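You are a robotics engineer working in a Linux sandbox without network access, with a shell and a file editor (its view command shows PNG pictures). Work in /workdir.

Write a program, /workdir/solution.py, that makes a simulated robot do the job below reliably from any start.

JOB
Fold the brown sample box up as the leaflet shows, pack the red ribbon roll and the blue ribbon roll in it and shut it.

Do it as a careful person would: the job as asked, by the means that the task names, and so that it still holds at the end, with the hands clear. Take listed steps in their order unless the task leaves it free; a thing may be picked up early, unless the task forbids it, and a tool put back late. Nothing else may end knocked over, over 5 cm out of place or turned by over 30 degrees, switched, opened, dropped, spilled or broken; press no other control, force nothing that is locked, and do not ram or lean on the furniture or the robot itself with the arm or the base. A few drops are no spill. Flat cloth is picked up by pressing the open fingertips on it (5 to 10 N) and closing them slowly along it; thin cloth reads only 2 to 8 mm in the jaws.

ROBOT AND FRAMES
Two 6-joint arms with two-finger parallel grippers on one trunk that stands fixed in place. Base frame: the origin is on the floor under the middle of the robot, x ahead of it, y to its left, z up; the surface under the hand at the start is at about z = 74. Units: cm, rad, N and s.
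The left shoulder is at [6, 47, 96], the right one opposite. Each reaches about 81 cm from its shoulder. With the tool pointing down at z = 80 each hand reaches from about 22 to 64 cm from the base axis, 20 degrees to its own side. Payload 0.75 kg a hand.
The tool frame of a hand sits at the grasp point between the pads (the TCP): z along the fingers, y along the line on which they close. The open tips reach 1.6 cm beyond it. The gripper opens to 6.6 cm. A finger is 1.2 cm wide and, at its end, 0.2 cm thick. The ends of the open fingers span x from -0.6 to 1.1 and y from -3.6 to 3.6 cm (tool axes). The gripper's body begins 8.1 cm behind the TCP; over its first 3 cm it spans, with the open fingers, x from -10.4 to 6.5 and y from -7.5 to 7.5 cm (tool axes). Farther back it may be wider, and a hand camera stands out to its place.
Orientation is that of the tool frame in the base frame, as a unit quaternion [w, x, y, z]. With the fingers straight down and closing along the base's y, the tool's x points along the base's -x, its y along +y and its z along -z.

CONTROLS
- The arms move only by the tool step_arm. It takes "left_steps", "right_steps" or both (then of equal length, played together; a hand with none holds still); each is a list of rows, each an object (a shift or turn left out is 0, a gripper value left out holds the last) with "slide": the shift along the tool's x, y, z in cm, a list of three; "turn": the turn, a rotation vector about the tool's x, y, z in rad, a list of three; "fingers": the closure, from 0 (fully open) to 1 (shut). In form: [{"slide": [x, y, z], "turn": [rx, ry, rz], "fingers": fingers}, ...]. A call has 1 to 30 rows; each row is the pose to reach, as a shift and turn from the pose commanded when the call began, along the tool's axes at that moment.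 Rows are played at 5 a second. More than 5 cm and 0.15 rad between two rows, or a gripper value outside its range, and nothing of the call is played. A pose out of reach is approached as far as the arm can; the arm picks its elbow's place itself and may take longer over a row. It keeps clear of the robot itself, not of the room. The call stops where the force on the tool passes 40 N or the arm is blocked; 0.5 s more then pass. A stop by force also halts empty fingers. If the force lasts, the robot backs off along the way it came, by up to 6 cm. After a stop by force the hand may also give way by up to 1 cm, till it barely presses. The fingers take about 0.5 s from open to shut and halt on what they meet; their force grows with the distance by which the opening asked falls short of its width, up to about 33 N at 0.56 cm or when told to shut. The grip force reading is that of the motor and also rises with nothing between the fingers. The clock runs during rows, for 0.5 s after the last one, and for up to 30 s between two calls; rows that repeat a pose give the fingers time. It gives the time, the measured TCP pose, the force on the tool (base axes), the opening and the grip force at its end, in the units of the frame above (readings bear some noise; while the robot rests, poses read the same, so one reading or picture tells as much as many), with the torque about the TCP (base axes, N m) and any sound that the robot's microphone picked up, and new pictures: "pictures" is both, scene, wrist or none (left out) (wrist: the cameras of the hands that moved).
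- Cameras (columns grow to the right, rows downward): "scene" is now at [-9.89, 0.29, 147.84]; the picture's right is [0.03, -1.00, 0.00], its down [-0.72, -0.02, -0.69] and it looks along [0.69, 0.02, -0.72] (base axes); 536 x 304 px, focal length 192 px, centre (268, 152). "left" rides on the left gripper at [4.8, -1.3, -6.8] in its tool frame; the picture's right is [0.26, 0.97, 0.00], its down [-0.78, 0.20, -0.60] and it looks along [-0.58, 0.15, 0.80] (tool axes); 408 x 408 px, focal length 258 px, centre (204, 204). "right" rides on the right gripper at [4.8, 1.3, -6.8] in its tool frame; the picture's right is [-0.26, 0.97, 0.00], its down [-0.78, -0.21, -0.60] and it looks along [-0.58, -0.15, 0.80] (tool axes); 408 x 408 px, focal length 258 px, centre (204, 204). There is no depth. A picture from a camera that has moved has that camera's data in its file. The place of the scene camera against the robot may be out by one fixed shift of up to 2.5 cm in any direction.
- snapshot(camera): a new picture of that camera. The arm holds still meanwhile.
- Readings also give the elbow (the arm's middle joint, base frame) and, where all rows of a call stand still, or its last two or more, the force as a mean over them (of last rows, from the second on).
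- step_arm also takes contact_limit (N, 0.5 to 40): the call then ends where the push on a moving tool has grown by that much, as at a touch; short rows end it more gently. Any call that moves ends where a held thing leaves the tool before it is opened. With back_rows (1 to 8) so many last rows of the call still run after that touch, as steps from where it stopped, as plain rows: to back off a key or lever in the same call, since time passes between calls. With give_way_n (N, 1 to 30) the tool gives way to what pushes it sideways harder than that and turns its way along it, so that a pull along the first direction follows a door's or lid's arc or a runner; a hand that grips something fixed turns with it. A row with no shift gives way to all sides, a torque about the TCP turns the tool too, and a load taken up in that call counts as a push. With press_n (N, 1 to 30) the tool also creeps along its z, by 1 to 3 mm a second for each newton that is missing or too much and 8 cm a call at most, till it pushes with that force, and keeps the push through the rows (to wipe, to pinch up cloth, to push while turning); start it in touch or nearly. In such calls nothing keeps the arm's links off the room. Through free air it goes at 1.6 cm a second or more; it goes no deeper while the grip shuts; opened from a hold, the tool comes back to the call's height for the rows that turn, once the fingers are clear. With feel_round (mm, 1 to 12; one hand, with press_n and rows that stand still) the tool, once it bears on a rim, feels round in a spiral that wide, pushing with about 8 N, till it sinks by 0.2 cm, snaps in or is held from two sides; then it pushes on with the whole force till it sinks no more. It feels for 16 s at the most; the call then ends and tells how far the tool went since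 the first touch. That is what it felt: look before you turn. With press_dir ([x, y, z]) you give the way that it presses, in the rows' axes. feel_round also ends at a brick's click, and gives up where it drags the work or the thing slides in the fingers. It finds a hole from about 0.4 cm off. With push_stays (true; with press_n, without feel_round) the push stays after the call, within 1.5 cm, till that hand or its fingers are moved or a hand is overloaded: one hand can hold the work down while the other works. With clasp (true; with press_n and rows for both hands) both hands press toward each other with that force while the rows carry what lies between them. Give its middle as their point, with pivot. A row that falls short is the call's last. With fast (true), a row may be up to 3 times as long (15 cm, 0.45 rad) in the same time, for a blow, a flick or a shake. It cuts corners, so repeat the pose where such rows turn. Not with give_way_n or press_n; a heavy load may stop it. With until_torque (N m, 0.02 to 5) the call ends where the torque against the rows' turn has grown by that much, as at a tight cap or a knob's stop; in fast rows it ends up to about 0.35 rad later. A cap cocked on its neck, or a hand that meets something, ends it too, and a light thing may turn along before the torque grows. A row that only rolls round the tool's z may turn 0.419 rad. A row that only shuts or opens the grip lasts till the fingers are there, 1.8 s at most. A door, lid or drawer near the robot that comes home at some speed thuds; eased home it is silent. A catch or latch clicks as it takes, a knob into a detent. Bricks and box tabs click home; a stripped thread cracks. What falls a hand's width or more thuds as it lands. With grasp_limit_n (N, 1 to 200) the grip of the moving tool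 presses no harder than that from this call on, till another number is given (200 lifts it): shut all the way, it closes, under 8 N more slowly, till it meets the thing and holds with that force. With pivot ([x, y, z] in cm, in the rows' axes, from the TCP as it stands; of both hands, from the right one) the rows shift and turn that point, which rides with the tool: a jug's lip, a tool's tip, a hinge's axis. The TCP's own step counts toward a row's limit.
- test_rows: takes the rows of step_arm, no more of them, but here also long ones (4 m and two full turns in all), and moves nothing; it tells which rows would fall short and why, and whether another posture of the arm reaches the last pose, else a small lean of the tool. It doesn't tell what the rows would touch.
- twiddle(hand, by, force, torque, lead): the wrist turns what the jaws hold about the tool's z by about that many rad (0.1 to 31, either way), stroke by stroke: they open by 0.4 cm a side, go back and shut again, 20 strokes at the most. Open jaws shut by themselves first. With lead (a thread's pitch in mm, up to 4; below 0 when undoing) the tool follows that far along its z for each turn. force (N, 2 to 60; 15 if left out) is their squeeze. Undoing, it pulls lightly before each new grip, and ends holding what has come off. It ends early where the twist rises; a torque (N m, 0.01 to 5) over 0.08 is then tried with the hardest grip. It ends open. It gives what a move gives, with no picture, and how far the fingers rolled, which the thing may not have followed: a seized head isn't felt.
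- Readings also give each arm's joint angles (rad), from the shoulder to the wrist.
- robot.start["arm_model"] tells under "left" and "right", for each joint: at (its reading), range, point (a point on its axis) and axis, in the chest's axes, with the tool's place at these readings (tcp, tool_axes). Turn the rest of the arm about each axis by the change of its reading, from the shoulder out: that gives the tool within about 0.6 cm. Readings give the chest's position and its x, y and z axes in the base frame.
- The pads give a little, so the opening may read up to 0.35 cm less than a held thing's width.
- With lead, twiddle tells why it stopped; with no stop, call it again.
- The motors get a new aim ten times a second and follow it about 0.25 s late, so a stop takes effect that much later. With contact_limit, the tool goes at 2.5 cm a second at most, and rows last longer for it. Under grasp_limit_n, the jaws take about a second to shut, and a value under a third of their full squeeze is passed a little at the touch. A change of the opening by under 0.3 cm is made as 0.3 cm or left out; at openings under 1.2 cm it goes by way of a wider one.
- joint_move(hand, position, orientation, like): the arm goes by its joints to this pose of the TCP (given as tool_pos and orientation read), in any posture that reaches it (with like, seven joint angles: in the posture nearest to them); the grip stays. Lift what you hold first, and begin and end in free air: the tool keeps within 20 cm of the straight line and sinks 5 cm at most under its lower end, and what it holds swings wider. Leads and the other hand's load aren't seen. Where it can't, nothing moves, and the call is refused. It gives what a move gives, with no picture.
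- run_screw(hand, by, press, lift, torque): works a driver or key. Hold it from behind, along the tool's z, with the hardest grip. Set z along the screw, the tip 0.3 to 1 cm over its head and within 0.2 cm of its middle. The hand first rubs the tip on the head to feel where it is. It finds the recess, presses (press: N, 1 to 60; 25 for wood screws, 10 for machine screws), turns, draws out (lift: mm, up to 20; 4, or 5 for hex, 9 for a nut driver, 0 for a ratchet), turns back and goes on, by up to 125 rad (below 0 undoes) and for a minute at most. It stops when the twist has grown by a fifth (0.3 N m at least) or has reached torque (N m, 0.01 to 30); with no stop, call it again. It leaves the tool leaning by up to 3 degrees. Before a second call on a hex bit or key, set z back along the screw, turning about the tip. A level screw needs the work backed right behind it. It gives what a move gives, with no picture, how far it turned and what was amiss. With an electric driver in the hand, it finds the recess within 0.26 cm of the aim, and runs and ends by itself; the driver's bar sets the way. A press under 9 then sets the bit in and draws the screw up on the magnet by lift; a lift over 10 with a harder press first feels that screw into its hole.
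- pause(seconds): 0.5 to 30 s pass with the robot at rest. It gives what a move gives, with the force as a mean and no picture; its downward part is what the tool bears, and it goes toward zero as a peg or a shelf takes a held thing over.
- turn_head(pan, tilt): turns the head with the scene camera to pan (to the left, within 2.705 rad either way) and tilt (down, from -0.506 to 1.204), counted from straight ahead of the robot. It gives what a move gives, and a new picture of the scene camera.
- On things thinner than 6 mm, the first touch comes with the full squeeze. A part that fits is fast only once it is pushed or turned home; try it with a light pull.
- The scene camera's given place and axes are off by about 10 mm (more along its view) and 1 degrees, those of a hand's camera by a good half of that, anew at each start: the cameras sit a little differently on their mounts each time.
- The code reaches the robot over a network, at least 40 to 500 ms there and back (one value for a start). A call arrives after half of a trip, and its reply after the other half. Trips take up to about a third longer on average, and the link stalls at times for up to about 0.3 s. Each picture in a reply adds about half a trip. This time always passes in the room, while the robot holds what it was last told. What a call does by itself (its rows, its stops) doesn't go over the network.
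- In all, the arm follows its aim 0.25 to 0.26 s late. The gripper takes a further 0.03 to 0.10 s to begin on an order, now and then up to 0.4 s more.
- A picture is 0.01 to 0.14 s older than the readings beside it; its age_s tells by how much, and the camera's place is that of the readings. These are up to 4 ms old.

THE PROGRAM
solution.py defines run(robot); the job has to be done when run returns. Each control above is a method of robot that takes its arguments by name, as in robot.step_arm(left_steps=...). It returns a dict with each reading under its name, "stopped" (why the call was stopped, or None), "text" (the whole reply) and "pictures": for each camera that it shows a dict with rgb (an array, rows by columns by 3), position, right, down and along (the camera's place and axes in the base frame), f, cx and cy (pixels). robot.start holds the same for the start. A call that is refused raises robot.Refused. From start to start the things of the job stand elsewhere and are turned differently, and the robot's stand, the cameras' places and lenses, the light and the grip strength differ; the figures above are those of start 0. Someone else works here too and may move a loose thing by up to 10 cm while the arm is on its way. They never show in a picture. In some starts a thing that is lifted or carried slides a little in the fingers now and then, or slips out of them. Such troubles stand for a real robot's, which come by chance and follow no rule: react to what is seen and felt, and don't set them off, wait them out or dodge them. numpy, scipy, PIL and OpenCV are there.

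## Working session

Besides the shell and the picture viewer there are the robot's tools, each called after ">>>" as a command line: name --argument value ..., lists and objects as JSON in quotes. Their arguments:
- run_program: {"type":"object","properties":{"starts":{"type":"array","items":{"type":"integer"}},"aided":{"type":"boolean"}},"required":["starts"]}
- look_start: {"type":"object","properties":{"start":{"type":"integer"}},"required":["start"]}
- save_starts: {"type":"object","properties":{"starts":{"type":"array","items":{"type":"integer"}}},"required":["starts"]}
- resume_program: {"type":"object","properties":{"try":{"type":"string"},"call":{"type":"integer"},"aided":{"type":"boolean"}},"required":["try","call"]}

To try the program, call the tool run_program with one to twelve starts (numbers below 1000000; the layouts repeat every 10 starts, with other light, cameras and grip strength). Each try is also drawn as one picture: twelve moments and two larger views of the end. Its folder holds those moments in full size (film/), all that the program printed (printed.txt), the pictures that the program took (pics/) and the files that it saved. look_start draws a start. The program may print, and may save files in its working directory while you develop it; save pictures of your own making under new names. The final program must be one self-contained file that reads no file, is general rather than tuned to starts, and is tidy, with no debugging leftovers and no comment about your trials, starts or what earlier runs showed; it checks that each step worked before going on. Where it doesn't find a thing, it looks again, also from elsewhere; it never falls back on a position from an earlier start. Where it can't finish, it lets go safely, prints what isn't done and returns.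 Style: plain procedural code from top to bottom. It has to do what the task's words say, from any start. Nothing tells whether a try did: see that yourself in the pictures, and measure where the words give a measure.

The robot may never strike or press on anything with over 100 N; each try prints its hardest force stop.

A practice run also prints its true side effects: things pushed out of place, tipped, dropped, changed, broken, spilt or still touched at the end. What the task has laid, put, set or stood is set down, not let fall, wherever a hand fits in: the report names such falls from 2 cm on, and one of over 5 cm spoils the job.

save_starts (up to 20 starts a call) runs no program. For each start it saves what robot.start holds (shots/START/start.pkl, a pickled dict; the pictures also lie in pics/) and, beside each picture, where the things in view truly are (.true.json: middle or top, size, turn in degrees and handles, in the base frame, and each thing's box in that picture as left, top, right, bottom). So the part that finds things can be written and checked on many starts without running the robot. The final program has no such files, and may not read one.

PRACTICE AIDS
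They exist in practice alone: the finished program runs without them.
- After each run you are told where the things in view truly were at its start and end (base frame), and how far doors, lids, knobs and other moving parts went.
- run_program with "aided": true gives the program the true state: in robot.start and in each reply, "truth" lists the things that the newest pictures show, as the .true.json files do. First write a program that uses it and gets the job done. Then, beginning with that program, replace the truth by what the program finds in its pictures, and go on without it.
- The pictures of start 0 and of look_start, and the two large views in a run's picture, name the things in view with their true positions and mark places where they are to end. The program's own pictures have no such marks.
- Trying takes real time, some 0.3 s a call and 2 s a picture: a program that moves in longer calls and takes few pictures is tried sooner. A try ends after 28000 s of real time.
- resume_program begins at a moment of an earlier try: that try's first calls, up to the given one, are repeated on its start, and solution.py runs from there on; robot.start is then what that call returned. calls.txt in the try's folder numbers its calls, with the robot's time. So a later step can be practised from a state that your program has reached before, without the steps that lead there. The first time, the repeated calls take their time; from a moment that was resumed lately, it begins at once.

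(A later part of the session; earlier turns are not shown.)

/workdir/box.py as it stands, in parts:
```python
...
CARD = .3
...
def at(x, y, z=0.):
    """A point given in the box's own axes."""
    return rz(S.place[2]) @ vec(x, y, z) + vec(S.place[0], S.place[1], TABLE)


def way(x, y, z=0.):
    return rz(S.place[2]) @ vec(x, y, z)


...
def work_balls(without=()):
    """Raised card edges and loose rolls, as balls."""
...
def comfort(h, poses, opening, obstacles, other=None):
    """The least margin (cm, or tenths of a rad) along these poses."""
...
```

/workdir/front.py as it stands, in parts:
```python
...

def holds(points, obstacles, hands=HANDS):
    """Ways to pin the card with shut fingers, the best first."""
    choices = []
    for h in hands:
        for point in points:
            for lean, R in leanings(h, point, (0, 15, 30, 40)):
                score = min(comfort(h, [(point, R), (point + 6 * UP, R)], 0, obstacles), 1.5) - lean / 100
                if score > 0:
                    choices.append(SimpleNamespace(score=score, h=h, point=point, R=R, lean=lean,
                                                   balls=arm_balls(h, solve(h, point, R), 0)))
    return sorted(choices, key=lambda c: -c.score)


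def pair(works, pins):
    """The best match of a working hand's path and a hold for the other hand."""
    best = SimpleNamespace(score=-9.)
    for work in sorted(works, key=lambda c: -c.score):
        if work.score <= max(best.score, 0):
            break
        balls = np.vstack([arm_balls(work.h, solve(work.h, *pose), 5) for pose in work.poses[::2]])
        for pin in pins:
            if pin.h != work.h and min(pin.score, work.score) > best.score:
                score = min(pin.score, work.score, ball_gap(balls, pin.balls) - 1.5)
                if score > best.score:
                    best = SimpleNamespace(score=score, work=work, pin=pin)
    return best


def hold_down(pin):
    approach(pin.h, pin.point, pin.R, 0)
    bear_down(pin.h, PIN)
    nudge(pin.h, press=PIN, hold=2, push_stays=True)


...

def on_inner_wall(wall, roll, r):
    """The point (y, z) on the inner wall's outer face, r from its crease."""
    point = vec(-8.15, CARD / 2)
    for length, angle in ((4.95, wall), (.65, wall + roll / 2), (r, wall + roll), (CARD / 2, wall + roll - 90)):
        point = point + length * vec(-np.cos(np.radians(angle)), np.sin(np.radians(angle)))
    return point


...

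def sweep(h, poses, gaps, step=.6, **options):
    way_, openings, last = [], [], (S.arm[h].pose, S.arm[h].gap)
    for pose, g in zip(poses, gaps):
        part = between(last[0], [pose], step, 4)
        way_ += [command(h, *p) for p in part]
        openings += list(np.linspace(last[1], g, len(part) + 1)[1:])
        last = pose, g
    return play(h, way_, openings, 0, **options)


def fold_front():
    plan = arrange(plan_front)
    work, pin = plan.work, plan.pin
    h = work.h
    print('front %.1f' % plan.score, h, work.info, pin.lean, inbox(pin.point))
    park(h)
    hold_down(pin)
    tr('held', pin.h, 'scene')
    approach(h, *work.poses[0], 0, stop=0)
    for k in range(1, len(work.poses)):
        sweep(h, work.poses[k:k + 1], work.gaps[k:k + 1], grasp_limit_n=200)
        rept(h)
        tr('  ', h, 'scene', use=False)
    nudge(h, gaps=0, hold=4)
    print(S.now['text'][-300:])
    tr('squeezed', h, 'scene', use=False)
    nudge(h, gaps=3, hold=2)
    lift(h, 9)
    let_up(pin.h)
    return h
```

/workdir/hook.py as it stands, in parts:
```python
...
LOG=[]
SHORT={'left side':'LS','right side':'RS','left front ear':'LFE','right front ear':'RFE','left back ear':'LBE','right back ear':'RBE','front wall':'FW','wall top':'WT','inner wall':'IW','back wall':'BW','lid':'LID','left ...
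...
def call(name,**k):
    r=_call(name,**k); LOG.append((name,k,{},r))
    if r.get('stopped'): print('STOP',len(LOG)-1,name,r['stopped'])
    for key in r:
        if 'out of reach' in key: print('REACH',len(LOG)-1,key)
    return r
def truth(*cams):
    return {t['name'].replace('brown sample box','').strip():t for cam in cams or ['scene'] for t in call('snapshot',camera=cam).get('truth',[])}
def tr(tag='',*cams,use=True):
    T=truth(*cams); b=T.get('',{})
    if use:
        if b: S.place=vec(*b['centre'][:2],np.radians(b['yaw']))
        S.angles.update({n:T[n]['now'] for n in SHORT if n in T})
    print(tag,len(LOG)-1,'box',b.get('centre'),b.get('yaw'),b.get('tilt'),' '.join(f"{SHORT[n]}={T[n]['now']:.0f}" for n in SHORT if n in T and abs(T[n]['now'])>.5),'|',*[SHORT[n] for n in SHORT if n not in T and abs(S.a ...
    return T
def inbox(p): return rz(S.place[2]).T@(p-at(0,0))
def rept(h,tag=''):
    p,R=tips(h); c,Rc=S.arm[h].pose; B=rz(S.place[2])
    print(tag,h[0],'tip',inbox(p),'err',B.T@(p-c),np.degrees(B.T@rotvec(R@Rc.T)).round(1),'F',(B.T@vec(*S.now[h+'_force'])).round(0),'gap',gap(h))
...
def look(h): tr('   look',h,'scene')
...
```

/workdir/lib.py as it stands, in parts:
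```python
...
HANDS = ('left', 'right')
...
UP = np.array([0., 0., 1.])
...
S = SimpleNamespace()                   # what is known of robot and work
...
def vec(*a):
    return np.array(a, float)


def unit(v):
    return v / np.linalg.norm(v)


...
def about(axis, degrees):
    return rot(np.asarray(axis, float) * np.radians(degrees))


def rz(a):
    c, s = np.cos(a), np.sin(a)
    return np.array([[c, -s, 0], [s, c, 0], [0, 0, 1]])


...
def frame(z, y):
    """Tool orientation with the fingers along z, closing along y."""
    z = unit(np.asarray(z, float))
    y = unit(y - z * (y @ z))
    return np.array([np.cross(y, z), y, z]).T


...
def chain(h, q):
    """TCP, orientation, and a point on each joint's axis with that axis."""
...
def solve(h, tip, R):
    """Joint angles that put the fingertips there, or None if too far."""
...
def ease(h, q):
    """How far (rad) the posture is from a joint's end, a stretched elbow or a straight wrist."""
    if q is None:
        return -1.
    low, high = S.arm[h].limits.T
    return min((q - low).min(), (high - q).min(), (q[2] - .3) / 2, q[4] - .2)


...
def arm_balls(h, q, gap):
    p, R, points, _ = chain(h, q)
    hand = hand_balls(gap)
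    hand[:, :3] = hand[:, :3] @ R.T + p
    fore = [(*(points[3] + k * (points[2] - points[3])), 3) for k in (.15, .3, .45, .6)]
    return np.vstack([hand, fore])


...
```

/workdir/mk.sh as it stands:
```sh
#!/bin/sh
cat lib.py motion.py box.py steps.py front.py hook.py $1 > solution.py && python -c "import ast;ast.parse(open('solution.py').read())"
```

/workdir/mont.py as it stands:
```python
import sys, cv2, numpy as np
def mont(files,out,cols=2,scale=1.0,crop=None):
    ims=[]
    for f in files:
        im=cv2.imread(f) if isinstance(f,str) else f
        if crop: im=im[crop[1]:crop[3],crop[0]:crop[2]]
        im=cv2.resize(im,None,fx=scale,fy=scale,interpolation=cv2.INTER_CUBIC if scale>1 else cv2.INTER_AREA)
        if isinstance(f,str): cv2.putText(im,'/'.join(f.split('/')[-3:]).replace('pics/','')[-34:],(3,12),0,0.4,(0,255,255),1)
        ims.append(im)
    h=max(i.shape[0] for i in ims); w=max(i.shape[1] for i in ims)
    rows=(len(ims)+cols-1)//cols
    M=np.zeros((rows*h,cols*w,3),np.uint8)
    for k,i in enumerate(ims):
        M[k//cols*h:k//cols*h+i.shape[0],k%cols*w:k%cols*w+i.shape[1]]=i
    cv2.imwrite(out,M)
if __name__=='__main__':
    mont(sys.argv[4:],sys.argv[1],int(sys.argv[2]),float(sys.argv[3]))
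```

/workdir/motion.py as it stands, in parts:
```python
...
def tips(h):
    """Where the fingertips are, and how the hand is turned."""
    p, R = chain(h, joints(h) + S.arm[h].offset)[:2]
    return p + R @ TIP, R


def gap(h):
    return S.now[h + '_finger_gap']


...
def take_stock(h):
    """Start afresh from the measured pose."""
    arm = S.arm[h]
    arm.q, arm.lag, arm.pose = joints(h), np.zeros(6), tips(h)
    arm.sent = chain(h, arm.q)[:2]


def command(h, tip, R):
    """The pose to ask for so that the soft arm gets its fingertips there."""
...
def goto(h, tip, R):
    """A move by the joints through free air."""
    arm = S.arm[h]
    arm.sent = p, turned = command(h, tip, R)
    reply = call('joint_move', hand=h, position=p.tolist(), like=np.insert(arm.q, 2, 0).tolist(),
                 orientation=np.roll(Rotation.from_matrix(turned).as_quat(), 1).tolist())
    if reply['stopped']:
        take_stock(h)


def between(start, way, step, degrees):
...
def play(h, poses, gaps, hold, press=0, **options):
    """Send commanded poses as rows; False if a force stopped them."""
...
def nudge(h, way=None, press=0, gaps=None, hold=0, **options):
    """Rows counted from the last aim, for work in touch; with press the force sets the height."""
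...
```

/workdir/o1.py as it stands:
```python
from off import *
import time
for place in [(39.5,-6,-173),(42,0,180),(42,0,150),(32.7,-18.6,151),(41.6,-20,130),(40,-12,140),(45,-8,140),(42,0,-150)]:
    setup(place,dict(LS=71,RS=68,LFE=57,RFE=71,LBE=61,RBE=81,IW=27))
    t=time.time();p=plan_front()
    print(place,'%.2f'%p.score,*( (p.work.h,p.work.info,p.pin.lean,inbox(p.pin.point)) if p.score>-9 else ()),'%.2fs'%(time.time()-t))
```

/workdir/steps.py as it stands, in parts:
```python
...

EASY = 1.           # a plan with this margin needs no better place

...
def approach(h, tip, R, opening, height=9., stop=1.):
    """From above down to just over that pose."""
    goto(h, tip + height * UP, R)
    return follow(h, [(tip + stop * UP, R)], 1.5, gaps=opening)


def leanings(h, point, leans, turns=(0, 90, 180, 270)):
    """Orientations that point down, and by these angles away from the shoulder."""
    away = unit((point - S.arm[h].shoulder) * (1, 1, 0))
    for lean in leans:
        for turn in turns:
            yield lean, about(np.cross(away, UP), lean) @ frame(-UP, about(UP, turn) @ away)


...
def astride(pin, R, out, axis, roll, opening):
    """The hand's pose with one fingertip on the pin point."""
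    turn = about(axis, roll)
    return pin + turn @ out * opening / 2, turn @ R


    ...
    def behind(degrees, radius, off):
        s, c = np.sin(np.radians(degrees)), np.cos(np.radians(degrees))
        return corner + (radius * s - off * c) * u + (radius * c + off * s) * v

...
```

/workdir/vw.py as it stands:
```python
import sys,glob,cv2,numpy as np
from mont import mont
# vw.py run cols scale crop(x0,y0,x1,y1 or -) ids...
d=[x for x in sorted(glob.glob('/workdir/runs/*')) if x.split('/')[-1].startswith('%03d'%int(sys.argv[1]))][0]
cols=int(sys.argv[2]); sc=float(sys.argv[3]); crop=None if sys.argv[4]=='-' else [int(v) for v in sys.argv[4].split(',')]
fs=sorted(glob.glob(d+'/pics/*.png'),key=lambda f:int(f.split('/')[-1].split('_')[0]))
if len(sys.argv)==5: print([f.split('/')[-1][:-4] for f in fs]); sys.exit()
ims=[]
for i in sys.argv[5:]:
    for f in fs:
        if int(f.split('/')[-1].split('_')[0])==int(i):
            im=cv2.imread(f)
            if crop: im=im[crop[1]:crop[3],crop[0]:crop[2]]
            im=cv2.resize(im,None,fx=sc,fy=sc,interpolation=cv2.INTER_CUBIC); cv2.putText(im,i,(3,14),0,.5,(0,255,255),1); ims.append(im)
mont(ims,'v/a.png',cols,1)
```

```bash
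cd /workdir && head -12 runs/034_start1/printed.txt; python vw.py 34 3 1 -
```

```text
start 2 box [39.5, -26.3, 74.2] -173.0 0 LS=71 RS=68 LFE=57 RFE=71 LBE=61 RBE=81 WT=-1 IW=27 |
drag [ 0. 20.  0.] right 1.5
   look 12 box [39.7, -8.6, 74.2] -172.0 0 LS=71 RS=68 LFE=58 RFE=71 LBE=61 RBE=81 WT=-1 IW=27 |
front 1.5 left (0, -1) 0 [-0.  10.5  0.3]
held 20 box [39.8, -8.5, 74.1] -172.0 0 LS=71 RS=68 LFE=58 RFE=71 LBE=61 RBE=81 | WT IW
 l tip [  0.05 -18.35   0.9 ] err [-0.06 -0.07 -0.05] [-0.4 -0.2  0.1] F [ 4. -5.  4.] gap 0.0
   25 box [39.8, -8.5, 74.1] -172.0 0 LS=71 RS=68 LFE=58 RFE=71 LBE=61 RBE=81 WT=-1 IW=27 |
 l tip [ -0.03 -15.74   3.44] err [-0.15 -0.35  0.06] [-0.4 -0.   0. ] F [ 1. -6. -2.] gap 0.0
   28 box [39.9, -8.6, 74.1] -173.0 0 LS=71 RS=68 LFE=58 RFE=71 LBE=61 RBE=81 WT=9 IW=55 |
 l tip [ -0.06 -14.04   5.24] err [-0.17 -0.5  -0.29] [-0.7 -0.1 -0.1] F [ 0. -5. -4.] gap 0.0
   31 box [39.9, -8.6, 74.2] -173.0 1 LS=71 RS=68 LFE=58 RFE=71 LBE=61 RBE=81 FW=12 WT=11 IW=62 BW=1 |
 l tip [  0.19 -10.27   7.04] err [ 0.07 -0.09 -0.1 ] [-0.5  0.2 -0.2] F [ 5. -7.  2.] gap 0.0
['417_scene', '418_right', '419_scene', '428_right', '429_scene', '436_right', '437_scene', '441_left', '442_scene', '444_left', '445_scene', '447_left', '448_scene', '450_left', '451_scene', '453_left', '454_scene', '456_left', '457_scene', '459_left', '460_scene', '462_left', '463_scene', '465_left', '466_scene', '468_left', '469_scene', '471_left', '472_scene', '479_left', '480_scene']
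```

```bash
cd /workdir && python vw.py 34 4 0.75 - 441 444 447 450
```

```text
(no output)
```

View /workdir/v/a.png

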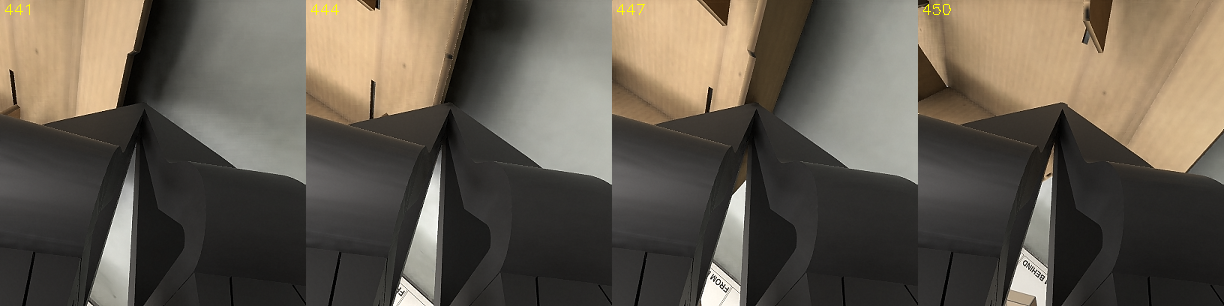

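```bash
cd /workdir && cat >> hook.py <<'E'
def brief(h,names,*cams):
    T=truth(h,*cams); p,R=tips(h); L={v:k for k,v in SHORT.items()}
    print(len(LOG)-1,inbox(p).round(1),'g%.1f'%gap(h),(rz(S.place[2]).T@vec(*S.now[h+'_force'])).round(0),'t',T.get('',{}).get('tilt'),*['%s=%.0f'%(n,T[L[n]]['now']) for n in names.split() if L[n] in T])
E
cat > x5.py <<'E'
def test():
    S.angles.update({'left side':71,'right side':68,'left front ear':57,'right front ear':71,'left back ear':61,'right back ear':81,'inner wall':27})
    S.rolls={1:vec(35.3,30),2:vec(47.2,32.2)}
    tr('start','right','scene')
    h='left'
    pin=SimpleNamespace(h='right',point=at(0,5,CARD),R=about(way(-1,0),20)@frame(-UP,way(0,1)))
    if solve('right',pin.point,pin.R) is None or ease('right',solve('right',pin.point,pin.R))<.1: pin.R=about(way(-1,0),20)@frame(-UP,way(0,-1))
    print(ease('right',solve('right',pin.point,pin.R)))
    hold_down(pin)
    inward,axis=way(0,1),way(-1,0); R=frame(-UP,-inward)
    P=lambda y,z,lean,g=0: astride(at(0,y,z),R,-inward,axis,lean,g)
    print([round(ease(h,solve(h,*P(y,z,-45))),2) for y,z in ((-20,.7),(-10,5))])
    approach(h,*P(-20.5,.8,-45),0,stop=0)
    for y,z,lean in ((-17.3,1,-45),(-16,1.8,-45),(-15,2.6,-45),(-14.2,3.3,-45),(-13.4,4,-45),(-12.5,4.7,-45),(-11.5,5.2,-45),(-10.3,5.7,-45),(-9,6,-45),(-8,6.2,-45)):
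        sweep(h,[P(y,z,lean)],[0])
        brief(h,'FW WT IW LS RS LFE RFE','scene')
E
./mk.sh x5.py
```

```text
(no output)
```

>>> resume_program --try "034_start1" --call 375 --aided true

```text
start 1: the program ran to its end; ended at 705 s after 40 calls; force stops 0; side effects: wj box is still touched; wj box inner is still touched; picture: runs/035_start1/film.png
truly, at the start (base frame, cm): brown sample box middle [45.9, 3.9, 74.1], turned -178.0 degrees; ribbon roll middle [35.3, 30.0, 74.9], turned -91.0 degrees; brown sample box inside top [45.9, 3.8, 74.3], turned -178.0 degrees; ribbon roll middle [47.2, 32.2, 74.9], turned -73.0 degrees; brown sample box right front ear middle [35.4, 14.3, 74.1], turned to -0.0 degrees (shut 90.0, open 0.0); brown sample box inner wall middle [45.3, 20.1, 74.1], turned to 0.0 degrees (shut 90.0, open 0.0); brown sample box wall top middle [45.4, 17.3, 74.1], turned to -0.0 degrees (shut 90.0, open 0.0); brown sample box front wall middle [45.5, 14.6, 74.1], turned to -0.0 degrees (shut 90.0, open 0.0); brown sample box lid flap middle [47.2, -26.4, 74.1], turned to 0.0 degrees (shut 90.0, open 0.0); brown sample box right side middle [35.8, 3.5, 74.1], turned to -0.0 degrees (shut 90.0, open 0.0); brown sample box left front ear middle [55.6, 15.1, 74.1], turned to -0.0 degrees (shut 90.0, open 0.0); loom cam middle [45.8, -99.5, 74.6], turned 25.0 degrees
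truly, at the end (base frame, cm): brown sample box middle [40.0, -8.4, 74.1], turned -172.0 degrees; ribbon roll middle [35.3, 30.0, 74.9], turned -91.0 degrees; brown sample box inside top [40.0, -8.6, 74.3], turned -172.0 degrees; ribbon roll middle [47.2, 32.2, 74.9], turned -73.0 degrees; brown sample box wall top middle [38.9, -0.3, 79.4], turned to 3.4 degrees (shut 90.0, open 0.0); brown sample box inner wall middle [39.1, -1.6, 81.7], turned to 31.4 degrees (shut 90.0, open 0.0); brown sample box front wall middle [38.9, -0.3, 76.6], turned to 88.9 degrees (shut 90.0, open 0.0); brown sample box back wall middle [41.4, -19.0, 74.1], turned to 0.2 degrees (shut 90.0, open 0.0); brown sample box left front ear middle [44.7, 0.0, 77.5], turned to 91.2 degrees (shut 90.0, open 0.0); brown sample box right back ear middle [35.0, -17.4, 77.4], turned to 80.9 degrees (shut 90.0, open 0.0); brown sample box left back ear middle [47.4, -16.7, 77.3], turned to 61.3 degrees (shut 90.0, open 0.0); brown sample box left side middle [48.4, -7.3, 76.4], turned to 69.0 degrees (shut 90.0, open 0.0); brown sample box right side middle [31.5, -9.5, 76.4], turned to 67.9 degrees (shut 90.0, open 0.0); brown sample box lid middle [42.7, -29.0, 74.2], turned to -0.2 degrees (shut 90.0, open 0.0); brown sample box left lid wing middle [51.7, -28.1, 74.2], turned to 0.1 degrees (shut 90.0, open 0.0); brown sample box right lid wing middle [33.7, -30.5, 74.2], turned to 0.2 degrees (shut 90.0, open 0.0)
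truly, parts that move: brown sample box right front ear turns from 90 (shut) to 0 (open) degrees: -0 at the start, -0 to 78.6 on the way, 78.6 at the end; brown sample box inner wall turns from 90 (shut) to 0 (open) degrees: 0 at the start, 0 to 53.8 on the way, 31.4 at the end; brown sample box wall top turns from 90 (shut) to 0 (open) degrees: -0 at the start, -0.8 to 10.2 on the way, 3.4 at the end; brown sample box front wall turns from 90 (shut) to 0 (open) degrees: -0 at the start, -0.1 to 88.9 on the way, 88.9 at the end; brown sample box lid flap turns from 90 (shut) to 0 (open) degrees: 0 at the start, 0 to 0 on the way, 0 at the end; brown sample box right side turns from 90 (shut) to 0 (open) degrees: -0 at the start, -0 to 67.9 on the way, 67.9 at the end; brown sample box left front ear turns from 90 (shut) to 0 (open) degrees: -0 at the start, -0 to 91.2 on the way, 91.2 at the end; brown sample box left side turns from 90 (shut) to 0 (open) degrees: 70.9 at the start, 69 to 70.9 on the way, 69 at the end
start 2 box [39.7, -8.6, 74.2] -172.0 0 LS=71 RS=68 LFE=58 RFE=71 LBE=61 RBE=81 WT=-1 IW=27 |
0.474462777484489
[np.float64(0.36), np.float64(0.25)]
13 [ -0.2 -17.7   0.7] g0.0 [ 5. -8.  5.] t 0 FW=0 WT=-1 IW=27 LS=71 RS=68 LFE=58 RFE=71
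16 [ -0.4 -16.3   1.8] g0.0 [ 1. -5. -2.] t 0 FW=-0 WT=5 IW=44 LS=71 RS=68 LFE=58 RFE=71
19 [ -0.5 -15.4   2.5] g0.0 [ 1. -5. -3.] t 0 FW=1 WT=9 IW=54 LS=71 RS=68 LFE=58 RFE=71
22 [ -0.4 -14.7   3. ] g0.0 [ 1. -4. -4.] t 0 FW=10 WT=9 IW=51 LS=71 RS=68 LFE=58 RFE=71
25 [ -0.6 -14.1   3.4] g0.0 [ 1. -7.  0.] t 0 FW=16 WT=10 IW=51 LS=71 RS=68 LFE=58 RFE=71
28 [ -0.7 -13.2   4.4] g0.0 [-1. -5. -4.] t 0 FW=32 WT=9 IW=47 LS=71 RS=68 LFE=59 RFE=71
31 [ -0.7 -12.1   4.8] g0.0 [ 4. -8.  4.] t 0 FW=49 WT=5 IW=35 LS=70 RS=68 LFE=71 RFE=71
34 [ -0.5 -10.7   5.4] g0.0 [ 5. -9.  4.] t 0 FW=65 WT=4 IW=32 LS=69 RS=68 LFE=79 RFE=79
37 [-0.5 -9.3  5.9] g0.0 [ 2. -6.  5.] t 0 FW=80 WT=4 IW=32 LS=69 RS=68
40 [-0.5 -8.3  6. ] g0.0 [ 4. -8.  3.] t 0 FW=89 WT=3 IW=31 LS=69 RS=68 LFE=91
```

```bash
cd /workdir
python - <<'E'
s=open('front.py').read()
a=s.index('def holds('); b=s.index('def pair(')
s=s[:a]+'''def holds(points, obstacles, hands=HANDS):
    """Ways to pin the card with shut fingers, the best first."""
    choices = []
    for h in hands:
        for point in points:
            for side in (-45, 0, 45):
                for lean, R in leanings(h, point, (10, 25, 40), side=side):
                    score = min(comfort(h, [(point, R), (point + 6 * UP, R)], 0, obstacles), 1.7) - lean / 100
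                    if score > 0:
                        choices.append(SimpleNamespace(score=score, h=h, point=point, R=R, lean=(lean, side),
                                                       balls=arm_balls(h, solve(h, point, R), 0)))
    return sorted(choices, key=lambda c: -c.score)


'''+s[b:]
a=s.index('def on_inner_wall('); b=s.index('def sweep(')
s=s[:a]+'''# The leading fingertip's way (y, z), with the hand's lean and opening.
RAISE = [(-20.5, .8, -45, 0), (-17.3, 1, -45, 0), (-15, 2.6, -45, 0), (-13.4, 4, -45, 0), (-11.5, 5.2, -45, 0),
         (-9, 6, -45, 0), (-8.2, 6.2, -45, 0)]
ROLL_OVER = [(-6.2, 7.4, -45, 4.2), (-4.9, 6.4, -38, 4.2), (-4.8, 4.8, -26, 3.8), (-5.2, 3.4, -16, 3.1),
             (-6.2, 2.4, -7, 2), (-7.3, 2, 0, .9)]


def plan_front():
    """One finger pushes the inner wall up, over and down; the other comes down outside the front wall."""
    path = RAISE + ROLL_OVER
    obstacles, works = work_balls(['front wall', 'wall top', 'inner wall']), []
    inward, axis = way(0, 1), way(-1, 0)
    for h in HANDS:
        for tilt in range(-30, 31, 10):
            for flip in (1, -1):
                R = about(inward, tilt) @ frame(-UP, flip * inward)
                poses = [astride(at(0, y, z), R, -inward, axis, lean, g) for y, z, lean, g in path]
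                score = min(comfort(h, poses, 2, obstacles), 1.5) - (tilt / 50) ** 2
                works.append(SimpleNamespace(score=score, h=h, poses=poses, gaps=[p[3] for p in path], info=(tilt, flip)))
    return pair(works, holds([at(x, y, CARD) for x, y in ((0, 5), (-3, 4), (3, 4))], obstacles))


'''+s[b:]
s=s.replace('''        rept(h)
        tr('  ', h, 'scene', use=False)
''','''        if k > 5: brief(h, 'FW WT IW LS RS LFE RFE', 'scene')
''').replace("print(S.now['text'][-300:])\n    tr('squeezed', h, 'scene', use=False)","brief(h, 'FW WT IW LS RS LFE RFE', 'scene')").replace("    tr('held', pin.h, 'scene')\n","")
open('front.py','w').write(s)
s=open('steps.py').read()
s=s.replace('''def leanings(h, point, leans, turns=(0, 90, 180, 270)):''','''def leanings(h, point, leans, turns=(0, 90, 180, 270), side=0):''').replace("    away = unit((point - S.arm[h].shoulder) * (1, 1, 0))\n","    away = about(UP, side) @ unit((point - S.arm[h].shoulder) * (1, 1, 0))\n")
open('steps.py','w').write(s)
s=open('hook.py').read()
s=s.replace("        if 'out of reach' in key: print('REACH',len(LOG)-1,key)\n","        if 'out of reach' in key: print('REACH',len(LOG)-1,key)\n        if 'sound' in key or 'hear' in key or 'microph' in key: print('SOUND',len(LOG)-1,key,r[key])\n")
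open('hook.py','w').write(s)
E
cat > x5.py <<'E'
def test():
    S.angles.update({'left side':71,'right side':68,'left front ear':57,'right front ear':71,'left back ear':61,'right back ear':81,'inner wall':27})
    S.rolls={1:vec(35.3,30),2:vec(47.2,32.2)}
    tr('start','right','scene')
    look(fold_front())
E
./mk.sh x5.py; python o1.py
```

```text
(39.5, -6, -173) 0.94 left (-10, -1) (10, -45) [3.  4.  0.3] 0.13s
(42, 0, 180) 1.34 left (10, -1) (25, 0) [-3.   4.   0.3] 0.15s
(42, 0, 150) 1.45 left (10, -1) (25, 45) [0.  5.  0.3] 0.13s
(32.7, -18.6, 151) 0.19 left (30, -1) (10, 45) [0.  5.  0.3] 0.08s
(41.6, -20, 130) -9.00 0.07s
(40, -12, 140) 0.19 left (30, -1) (10, 0) [-0.   5.   0.3] 0.08s
(45, -8, 140) -9.00 0.09s
(42, 0, -150) 1.16 left (-20, -1) (10, 45) [3.  4.  0.3] 0.13s
```

>>> resume_program --try "034_start1" --call 375 --aided true

```text
start 1: the program ran to its end; ended at 745 s after 57 calls; force stops 0; side effects: wj box inner is still touched; picture: runs/036_start1/film.png
truly, at the start (base frame, cm): brown sample box middle [45.9, 3.9, 74.1], turned -178.0 degrees; ribbon roll middle [35.3, 30.0, 74.9], turned -91.0 degrees; brown sample box inside top [45.9, 3.8, 74.3], turned -178.0 degrees; ribbon roll middle [47.2, 32.2, 74.9], turned -73.0 degrees; brown sample box right front ear middle [35.4, 14.3, 74.1], turned to -0.0 degrees (shut 90.0, open 0.0); brown sample box inner wall middle [45.3, 20.1, 74.1], turned to 0.0 degrees (shut 90.0, open 0.0); brown sample box wall top middle [45.4, 17.3, 74.1], turned to -0.0 degrees (shut 90.0, open 0.0); brown sample box front wall middle [45.5, 14.6, 74.1], turned to -0.0 degrees (shut 90.0, open 0.0); brown sample box lid flap middle [47.2, -26.4, 74.1], turned to 0.0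 degrees (shut 90.0, open 0.0); brown sample box right side middle [35.8, 3.5, 74.1], turned to -0.0 degrees (shut 90.0, open 0.0); brown sample box left front ear middle [55.6, 15.1, 74.1], turned to -0.0 degrees (shut 90.0, open 0.0); loom cam middle [45.8, -99.5, 74.6], turned 25.0 degrees
truly, at the end (base frame, cm): brown sample box middle [31.6, -8.4, 74.1], turned -169.0 degrees; ribbon roll middle [35.3, 30.0, 74.9], turned -91.0 degrees; brown sample box inside top [31.6, -8.6, 74.3], turned -169.0 degrees; ribbon roll middle [47.2, 32.2, 74.9], turned -73.0 degrees; brown sample box inner wall middle [29.5, 2.1, 81.3], turned to 38.5 degrees (shut 90.0, open 0.0); brown sample box wall top middle [29.5, 2.4, 78.6], turned to 3.7 degrees (shut 90.0, open 0.0); brown sample box right back ear middle [27.7, -17.6, 77.2], turned to 80.9 degrees (shut 90.0, open 0.0); brown sample box front wall middle [29.8, 0.9, 76.2], turned to 57.3 degrees (shut 90.0, open 0.0); brown sample box left front ear middle [35.3, 0.9, 77.2], turned to 79.2 degrees (shut 90.0, open 0.0); brown sample box right side middle [23.5, -10.0, 76.5], turned to 76.6 degrees (shut 90.0, open 0.0); brown sample box right front ear middle [24.7, -1.2, 77.2], turned to 79.3 degrees (shut 90.0, open 0.0); brown sample box back wall middle [33.7, -18.8, 74.2], turned to 0.0 degrees (shut 90.0, open 0.0); brown sample box left back ear middle [39.1, -16.2, 77.1], turned to 61.2 degrees (shut 90.0, open 0.0); brown sample box left side middle [39.7, -6.8, 76.5], turned to 76.3 degrees (shut 90.0, open 0.0); brown sample box lid middle [35.6, -28.7, 74.2], turned to -0.0 degrees (shut 90.0, open 0.0); brown sample box right lid wing middle [26.7, -30.8, 74.2], turned to 0.2 degrees (shut 90.0, open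 0.0)
truly, parts that move: brown sample box right front ear turns from 90 (shut) to 0 (open) degrees: -0 at the start, -0 to 87.7 on the way, 79.3 at the end; brown sample box inner wall turns from 90 (shut) to 0 (open) degrees: 0 at the start, 0 to 70.7 on the way, 38.5 at the end; brown sample box wall top turns from 90 (shut) to 0 (open) degrees: -0 at the start, -0.8 to 15.3 on the way, 3.7 at the end; brown sample box front wall turns from 90 (shut) to 0 (open) degrees: -0 at the start, -0 to 96.3 on the way, 57.3 at the end; brown sample box lid flap turns from 90 (shut) to 0 (open) degrees: 0 at the start, 0 to 0 on the way, 0 at the end; brown sample box right side turns from 90 (shut) to 0 (open) degrees: -0 at the start, -0 to 76.6 on the way, 76.6 at the end; brown sample box left front ear turns from 90 (shut) to 0 (open) degrees: -0 at the start, -0 to 120.6 on the way, 79.2 at the end; brown sample box left side turns from 90 (shut) to 0 (open) degrees: 70.9 at the start, 68.7 to 76.5 on the way, 76.3 at the end
start 2 box [39.7, -8.6, 74.2] -172.0 0 LS=71 RS=68 LFE=58 RFE=71 LBE=61 RBE=81 WT=-1 IW=27 |
drag [-7.5  0.   0. ] right 1.5
   look 12 box [31.6, -8.3, 74.2] -169.0 0 LS=71 RS=68 LFE=58 RFE=71 LBE=61 RBE=81 WT=-1 IW=27 |
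front 1.3 left (-20, -1) (10, -45) [3.  4.  0.3]
28 [-0.6 -8.2  6.6] g0.0 [ 2. -7.  8.] t 0 FW=79 WT=9 IW=64 LS=69 RS=68 LFE=87 RFE=88
31 [-0.7 -6.7  8. ] g4.1 [ 2. -7. 16.] t 0 FW=78 WT=10 IW=68 LS=69 RS=69 LFE=89
34 [-0.7 -5.3  7.7] g4.1 [ 2. -4. 16.] t 0 FW=90 WT=10 IW=67 LS=71 RS=71 LFE=107
37 [-0.7 -4.8  7.1] g3.6 [ 1. -4. 19.] t 0 FW=94 WT=10 IW=67 LS=73 RS=73 LFE=114
40 [-0.7 -4.8  6.6] g2.9 [ 1. -5. 21.] t 0 FW=96 WT=10 IW=68 LS=74 RS=74 LFE=117
43 [-0.7 -5.2  6.2] g1.9 [ 3. -5. 24.] t 0 FW=96 WT=12 IW=67 LS=74 RS=74 LFE=118
46 [-0.7 -5.7  6.1] g0.9 [ 4. -7. 24.] t 0 FW=96 WT=13 IW=67 LS=75 RS=75 LFE=119
49 [-0.7 -6.   5.9] g0.0 [ 2. -7. 25.] t 0 FW=96 WT=15 IW=67 LS=76 RS=76
REACH 50 left hand out of reach, approached as far as the arm can
   look 57 box [31.6, -8.4, 74.1] -169.0 0 LS=76 RS=77 LFE=79 RFE=79 RBE=81 FW=57 WT=4 IW=38 | LBE
```

```bash
cd /workdir && python - <<'E'
s=open('front.py').read()
a=s.index('RAISE = '); b=s.index('def plan_front(')
s=s[:a]+'''RAISE = [(-20.5, .8, -45, 0), (-17.3, 1, -45, 0), (-15, 2.6, -45, 0), (-13.4, 4, -45, 0), (-11.5, 5.2, -45, 3.5),
         (-9, 6.2, -45, 6.5)]
ROLL_OVER = [(-6.5, 7.2, -42, 6.5), (-5, 6.6, -36, 6.5), (-4.6, 5.4, -30, 5.6), (-4.7, 4.3, -23, 4.1),
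             (-5.2, 3.3, -16, 3.2), (-6.2, 2.4, -7, 2), (-7.3, 2, 0, .9)]


'''+s[b:]
a=s.index('def sweep('); b=s.index('def fold_front(')
s=s[:a]+'''def strive(h, tip, R, opening, tries=2, **options):
    """Move against a resistance: the aim is led on by as much as the soft arm stays behind."""
    arm = S.arm[h]
    for _ in range(tries):
        part = between(arm.pose, [(tip + arm.lead, R)], .6, 4)
        gaps = np.linspace(arm.gap, opening, len(part) + 1)[1:]
        if not play(h, [command(h, *pose) for pose in part], gaps, 0, **options):
            return False
        short = tip - tips(h)[0]
        arm.lead = arm.lead + short
        arm.lead *= min(1, 5 / np.linalg.norm(arm.lead))
        if np.linalg.norm(short) < .5:
            break
    return True


'''+s[b:]
s=s.replace("sweep(h, work.poses[k:k + 1], work.gaps[k:k + 1], grasp_limit_n=200)","strive(h, *work.poses[k], work.gaps[k], 3, grasp_limit_n=200)").replace("if k > 5: brief(h, 'FW WT IW LS RS LFE RFE', 'scene')","if k > 4: brief(h, 'FW WT IW LS RS LFE RFE', 'scene'); print('    ', S.arm[h].lead @ rz(S.place[2]))")
s=s.replace("    nudge(h, gaps=3, hold=2)\n","    nudge(h, gaps=3, hold=2)\n    brief(h, 'FW WT IW LS RS LFE RFE', 'scene')\n")
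open('front.py','w').write(s)
s=open('motion.py').read()
s=s.replace("    arm.sent = chain(h, arm.q)[:2]\n","    arm.sent, arm.lead = chain(h, arm.q)[:2], np.zeros(3)\n").replace("    arm.sent = p, turned = command(h, tip, R)\n","    arm.sent = p, turned = command(h, tip, R)\n    arm.lead = np.zeros(3)\n")
open('motion.py','w').write(s)
s=open('steps.py').read()
s=s.replace("EASY = 1. ","EASY = .8 ")
open('steps.py','w').write(s)
E
./mk.sh x5.py
```

```text
(no output)
```

>>> resume_program --try "034_start1" --call 375 --aided true

```text
start 1: the program ran to its end; ended at 752 s after 69 calls; force stops 1, the hardest at 40 N; side effects: none; picture: runs/037_start1/film.png
truly, at the start (base frame, cm): brown sample box middle [45.9, 3.9, 74.1], turned -178.0 degrees; ribbon roll middle [35.3, 30.0, 74.9], turned -91.0 degrees; brown sample box inside top [45.9, 3.8, 74.3], turned -178.0 degrees; ribbon roll middle [47.2, 32.2, 74.9], turned -73.0 degrees; brown sample box right front ear middle [35.4, 14.3, 74.1], turned to -0.0 degrees (shut 90.0, open 0.0); brown sample box inner wall middle [45.3, 20.1, 74.1], turned to 0.0 degrees (shut 90.0, open 0.0); brown sample box wall top middle [45.4, 17.3, 74.1], turned to -0.0 degrees (shut 90.0, open 0.0); brown sample box front wall middle [45.5, 14.6, 74.1], turned to -0.0 degrees (shut 90.0, open 0.0); brown sample box lid flap middle [47.2, -26.4, 74.1], turned to 0.0 degrees (shut 90.0, open 0.0); brown sample box right side middle [35.8, 3.5, 74.1], turned to -0.0 degrees (shut 90.0, open 0.0); brown sample box left front ear middle [55.6, 15.1, 74.1], turned to -0.0 degrees (shut 90.0, open 0.0); loom cam middle [45.8, -99.5, 74.6], turned 25.0 degrees
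truly, at the end (base frame, cm): brown sample box middle [33.0, -10.0, 74.1], turned -171.0 degrees; ribbon roll middle [35.3, 30.0, 74.9], turned -91.0 degrees; brown sample box inside top [33.0, -10.1, 74.3], turned -171.0 degrees; ribbon roll middle [47.2, 32.2, 74.9], turned -73.0 degrees; brown sample box inner wall middle [31.4, -0.3, 79.5], turned to 83.4 degrees (shut 90.0, open 0.0); brown sample box wall top middle [31.1, 1.7, 77.9], turned to 21.3 degrees (shut 90.0, open 0.0); brown sample box right back ear middle [28.1, -19.1, 77.5], turned to 80.8 degrees (shut 90.0, open 0.0); brown sample box right side middle [24.4, -11.3, 76.4], turned to 63.9 degrees (shut 90.0, open 0.0); brown sample box front wall middle [31.4, -0.2, 75.9], turned to 45.1 degrees (shut 90.0, open 0.0); brown sample box left front ear middle [37.8, -1.1, 77.7], turned to 87.4 degrees (shut 90.0, open 0.0); brown sample box back wall middle [34.7, -20.4, 74.1], turned to -0.0 degrees (shut 90.0, open 0.0); brown sample box left back ear middle [41.0, -17.9, 77.4], turned to 61.2 degrees (shut 90.0, open 0.0); brown sample box left side middle [41.7, -8.6, 76.3], turned to 62.4 degrees (shut 90.0, open 0.0); brown sample box lid middle [36.2, -30.4, 74.1], turned to 0.0 degrees (shut 90.0, open 0.0); brown sample box right lid wing middle [27.3, -32.2, 74.2], turned to 0.3 degrees (shut 90.0, open 0.0); brown sample box left lid wing middle [45.3, -29.3, 74.2], turned to 0.2 degrees (shut 90.0, open 0.0)
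truly, parts that move: brown sample box right front ear turns from 90 (shut) to 0 (open) degrees: -0 at the start, -0 to 131.7 on the way, 85.7 at the end; brown sample box inner wall turns from 90 (shut) to 0 (open) degrees: 0 at the start, 0 to 145.2 on the way, 83.4 at the end; brown sample box wall top turns from 90 (shut) to 0 (open) degrees: -0 at the start, -0.8 to 45.1 on the way, 21.3 at the end; brown sample box front wall turns from 90 (shut) to 0 (open) degrees: -0 at the start, -0.1 to 109.6 on the way, 45.1 at the end; brown sample box lid flap turns from 90 (shut) to 0 (open) degrees: 0 at the start, 0 to 0 on the way, 0 at the end; brown sample box right side turns from 90 (shut) to 0 (open) degrees: -0 at the start, -0 to 72.5 on the way, 63.9 at the end; brown sample box left front ear turns from 90 (shut) to 0 (open) degrees: -0 at the start, -0 to 170.1 on the way, 87.4 at the end; brown sample box left side turns from 90 (shut) to 0 (open) degrees: 70.9 at the start, 60.4 to 72.9 on the way, 62.4 at the end
start 2 box [39.7, -8.6, 74.2] -172.0 0 LS=71 RS=68 LFE=58 RFE=71 LBE=61 RBE=81 WT=-1 IW=27 |
drag [-7.5  0.   0. ] right 1.5
   look 12 box [31.7, -8.2, 74.1] -169.0 0 LS=71 RS=68 LFE=58 RFE=71 LBE=61 RBE=81 WT=-1 IW=27 |
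front 1.3 left (-20, -1) (10, -45) [3.  4.  0.3]
29 [ -0.1 -11.    4.2] g6.5 [ 3. -7.  6.] t 0 FW=86 WT=4 IW=34 LS=68 RS=68 LFE=88 RFE=88
     [ 0.31  0.   -0.17]
33 [-0.1 -8.6  5.2] g6.5 [ 1. -3. -3.] t 0 FW=96 WT=6 IW=41 LS=68 RS=68 LFE=105
     [0.5  0.03 0.06]
36 [-0.  -7.8  4.9] g6.5 [  3. -12.   7.] t 0 FW=98 WT=11 IW=51 LS=70 RS=70 LFE=115
     [ 0.53  0.19 -0.16]
41 [-0.4 -6.5  4.8] g5.6 [ -1. -18.  32.] t 0 FW=99 WT=24 IW=47 LS=72 RS=72 LFE=124
     [ 1.53 -0.57 -3.07]
STOP 42 step_arm stopped in row 3 (left hand): the force on the tool passed its limit at 40 N (the readings are from after the stop); the commanded pose is now the measured one
44 [-0.4 -5.9  5.2] g4.0 [-2.  1.  4.] t 0 FW=98 WT=24 IW=50 LS=73 RS=72 LFE=126
     [0. 0. 0.]
49 [ 0.8 -7.9  1.1] g3.1 [-4.  9. -4.] t 0 FW=59 WT=37 IW=118 LS=60 RS=62 LFE=129 RFE=130
     [ 0.26 -0.72 -1.01]
53 [-0.1 -7.5  2.1] g2.0 [  5. -15.  -1.] t 3 WT=35 IW=136 LS=62 RS=64 LFE=131 RFE=132
     [ 0.43  0.11 -0.5 ]
56 [-0.4 -7.6  2.1] g0.9 [  4. -14.   0.] t 3 FW=85 WT=36 IW=143 LS=62 RS=64 LFE=114 RFE=114
     [ 0.86 -0.04 -0.63]
59 [-0.1 -7.6  2.1] g0.6 [  3. -12.   1.] t 3 FW=87 WT=36 IW=145 LS=62 RS=64 LFE=104 RFE=104
62 [-0.1 -7.3  2.4] g3.0 [ 5. -9.  2.] t 0 FW=56 WT=34 IW=139 LS=62 RS=64 LFE=104 RFE=104
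   look 69 box [33.0, -10.0, 74.1] -171.0 0 LS=62 RS=64 LFE=87 RFE=86 RBE=81 FW=45 WT=21 IW=83 | LBE
```

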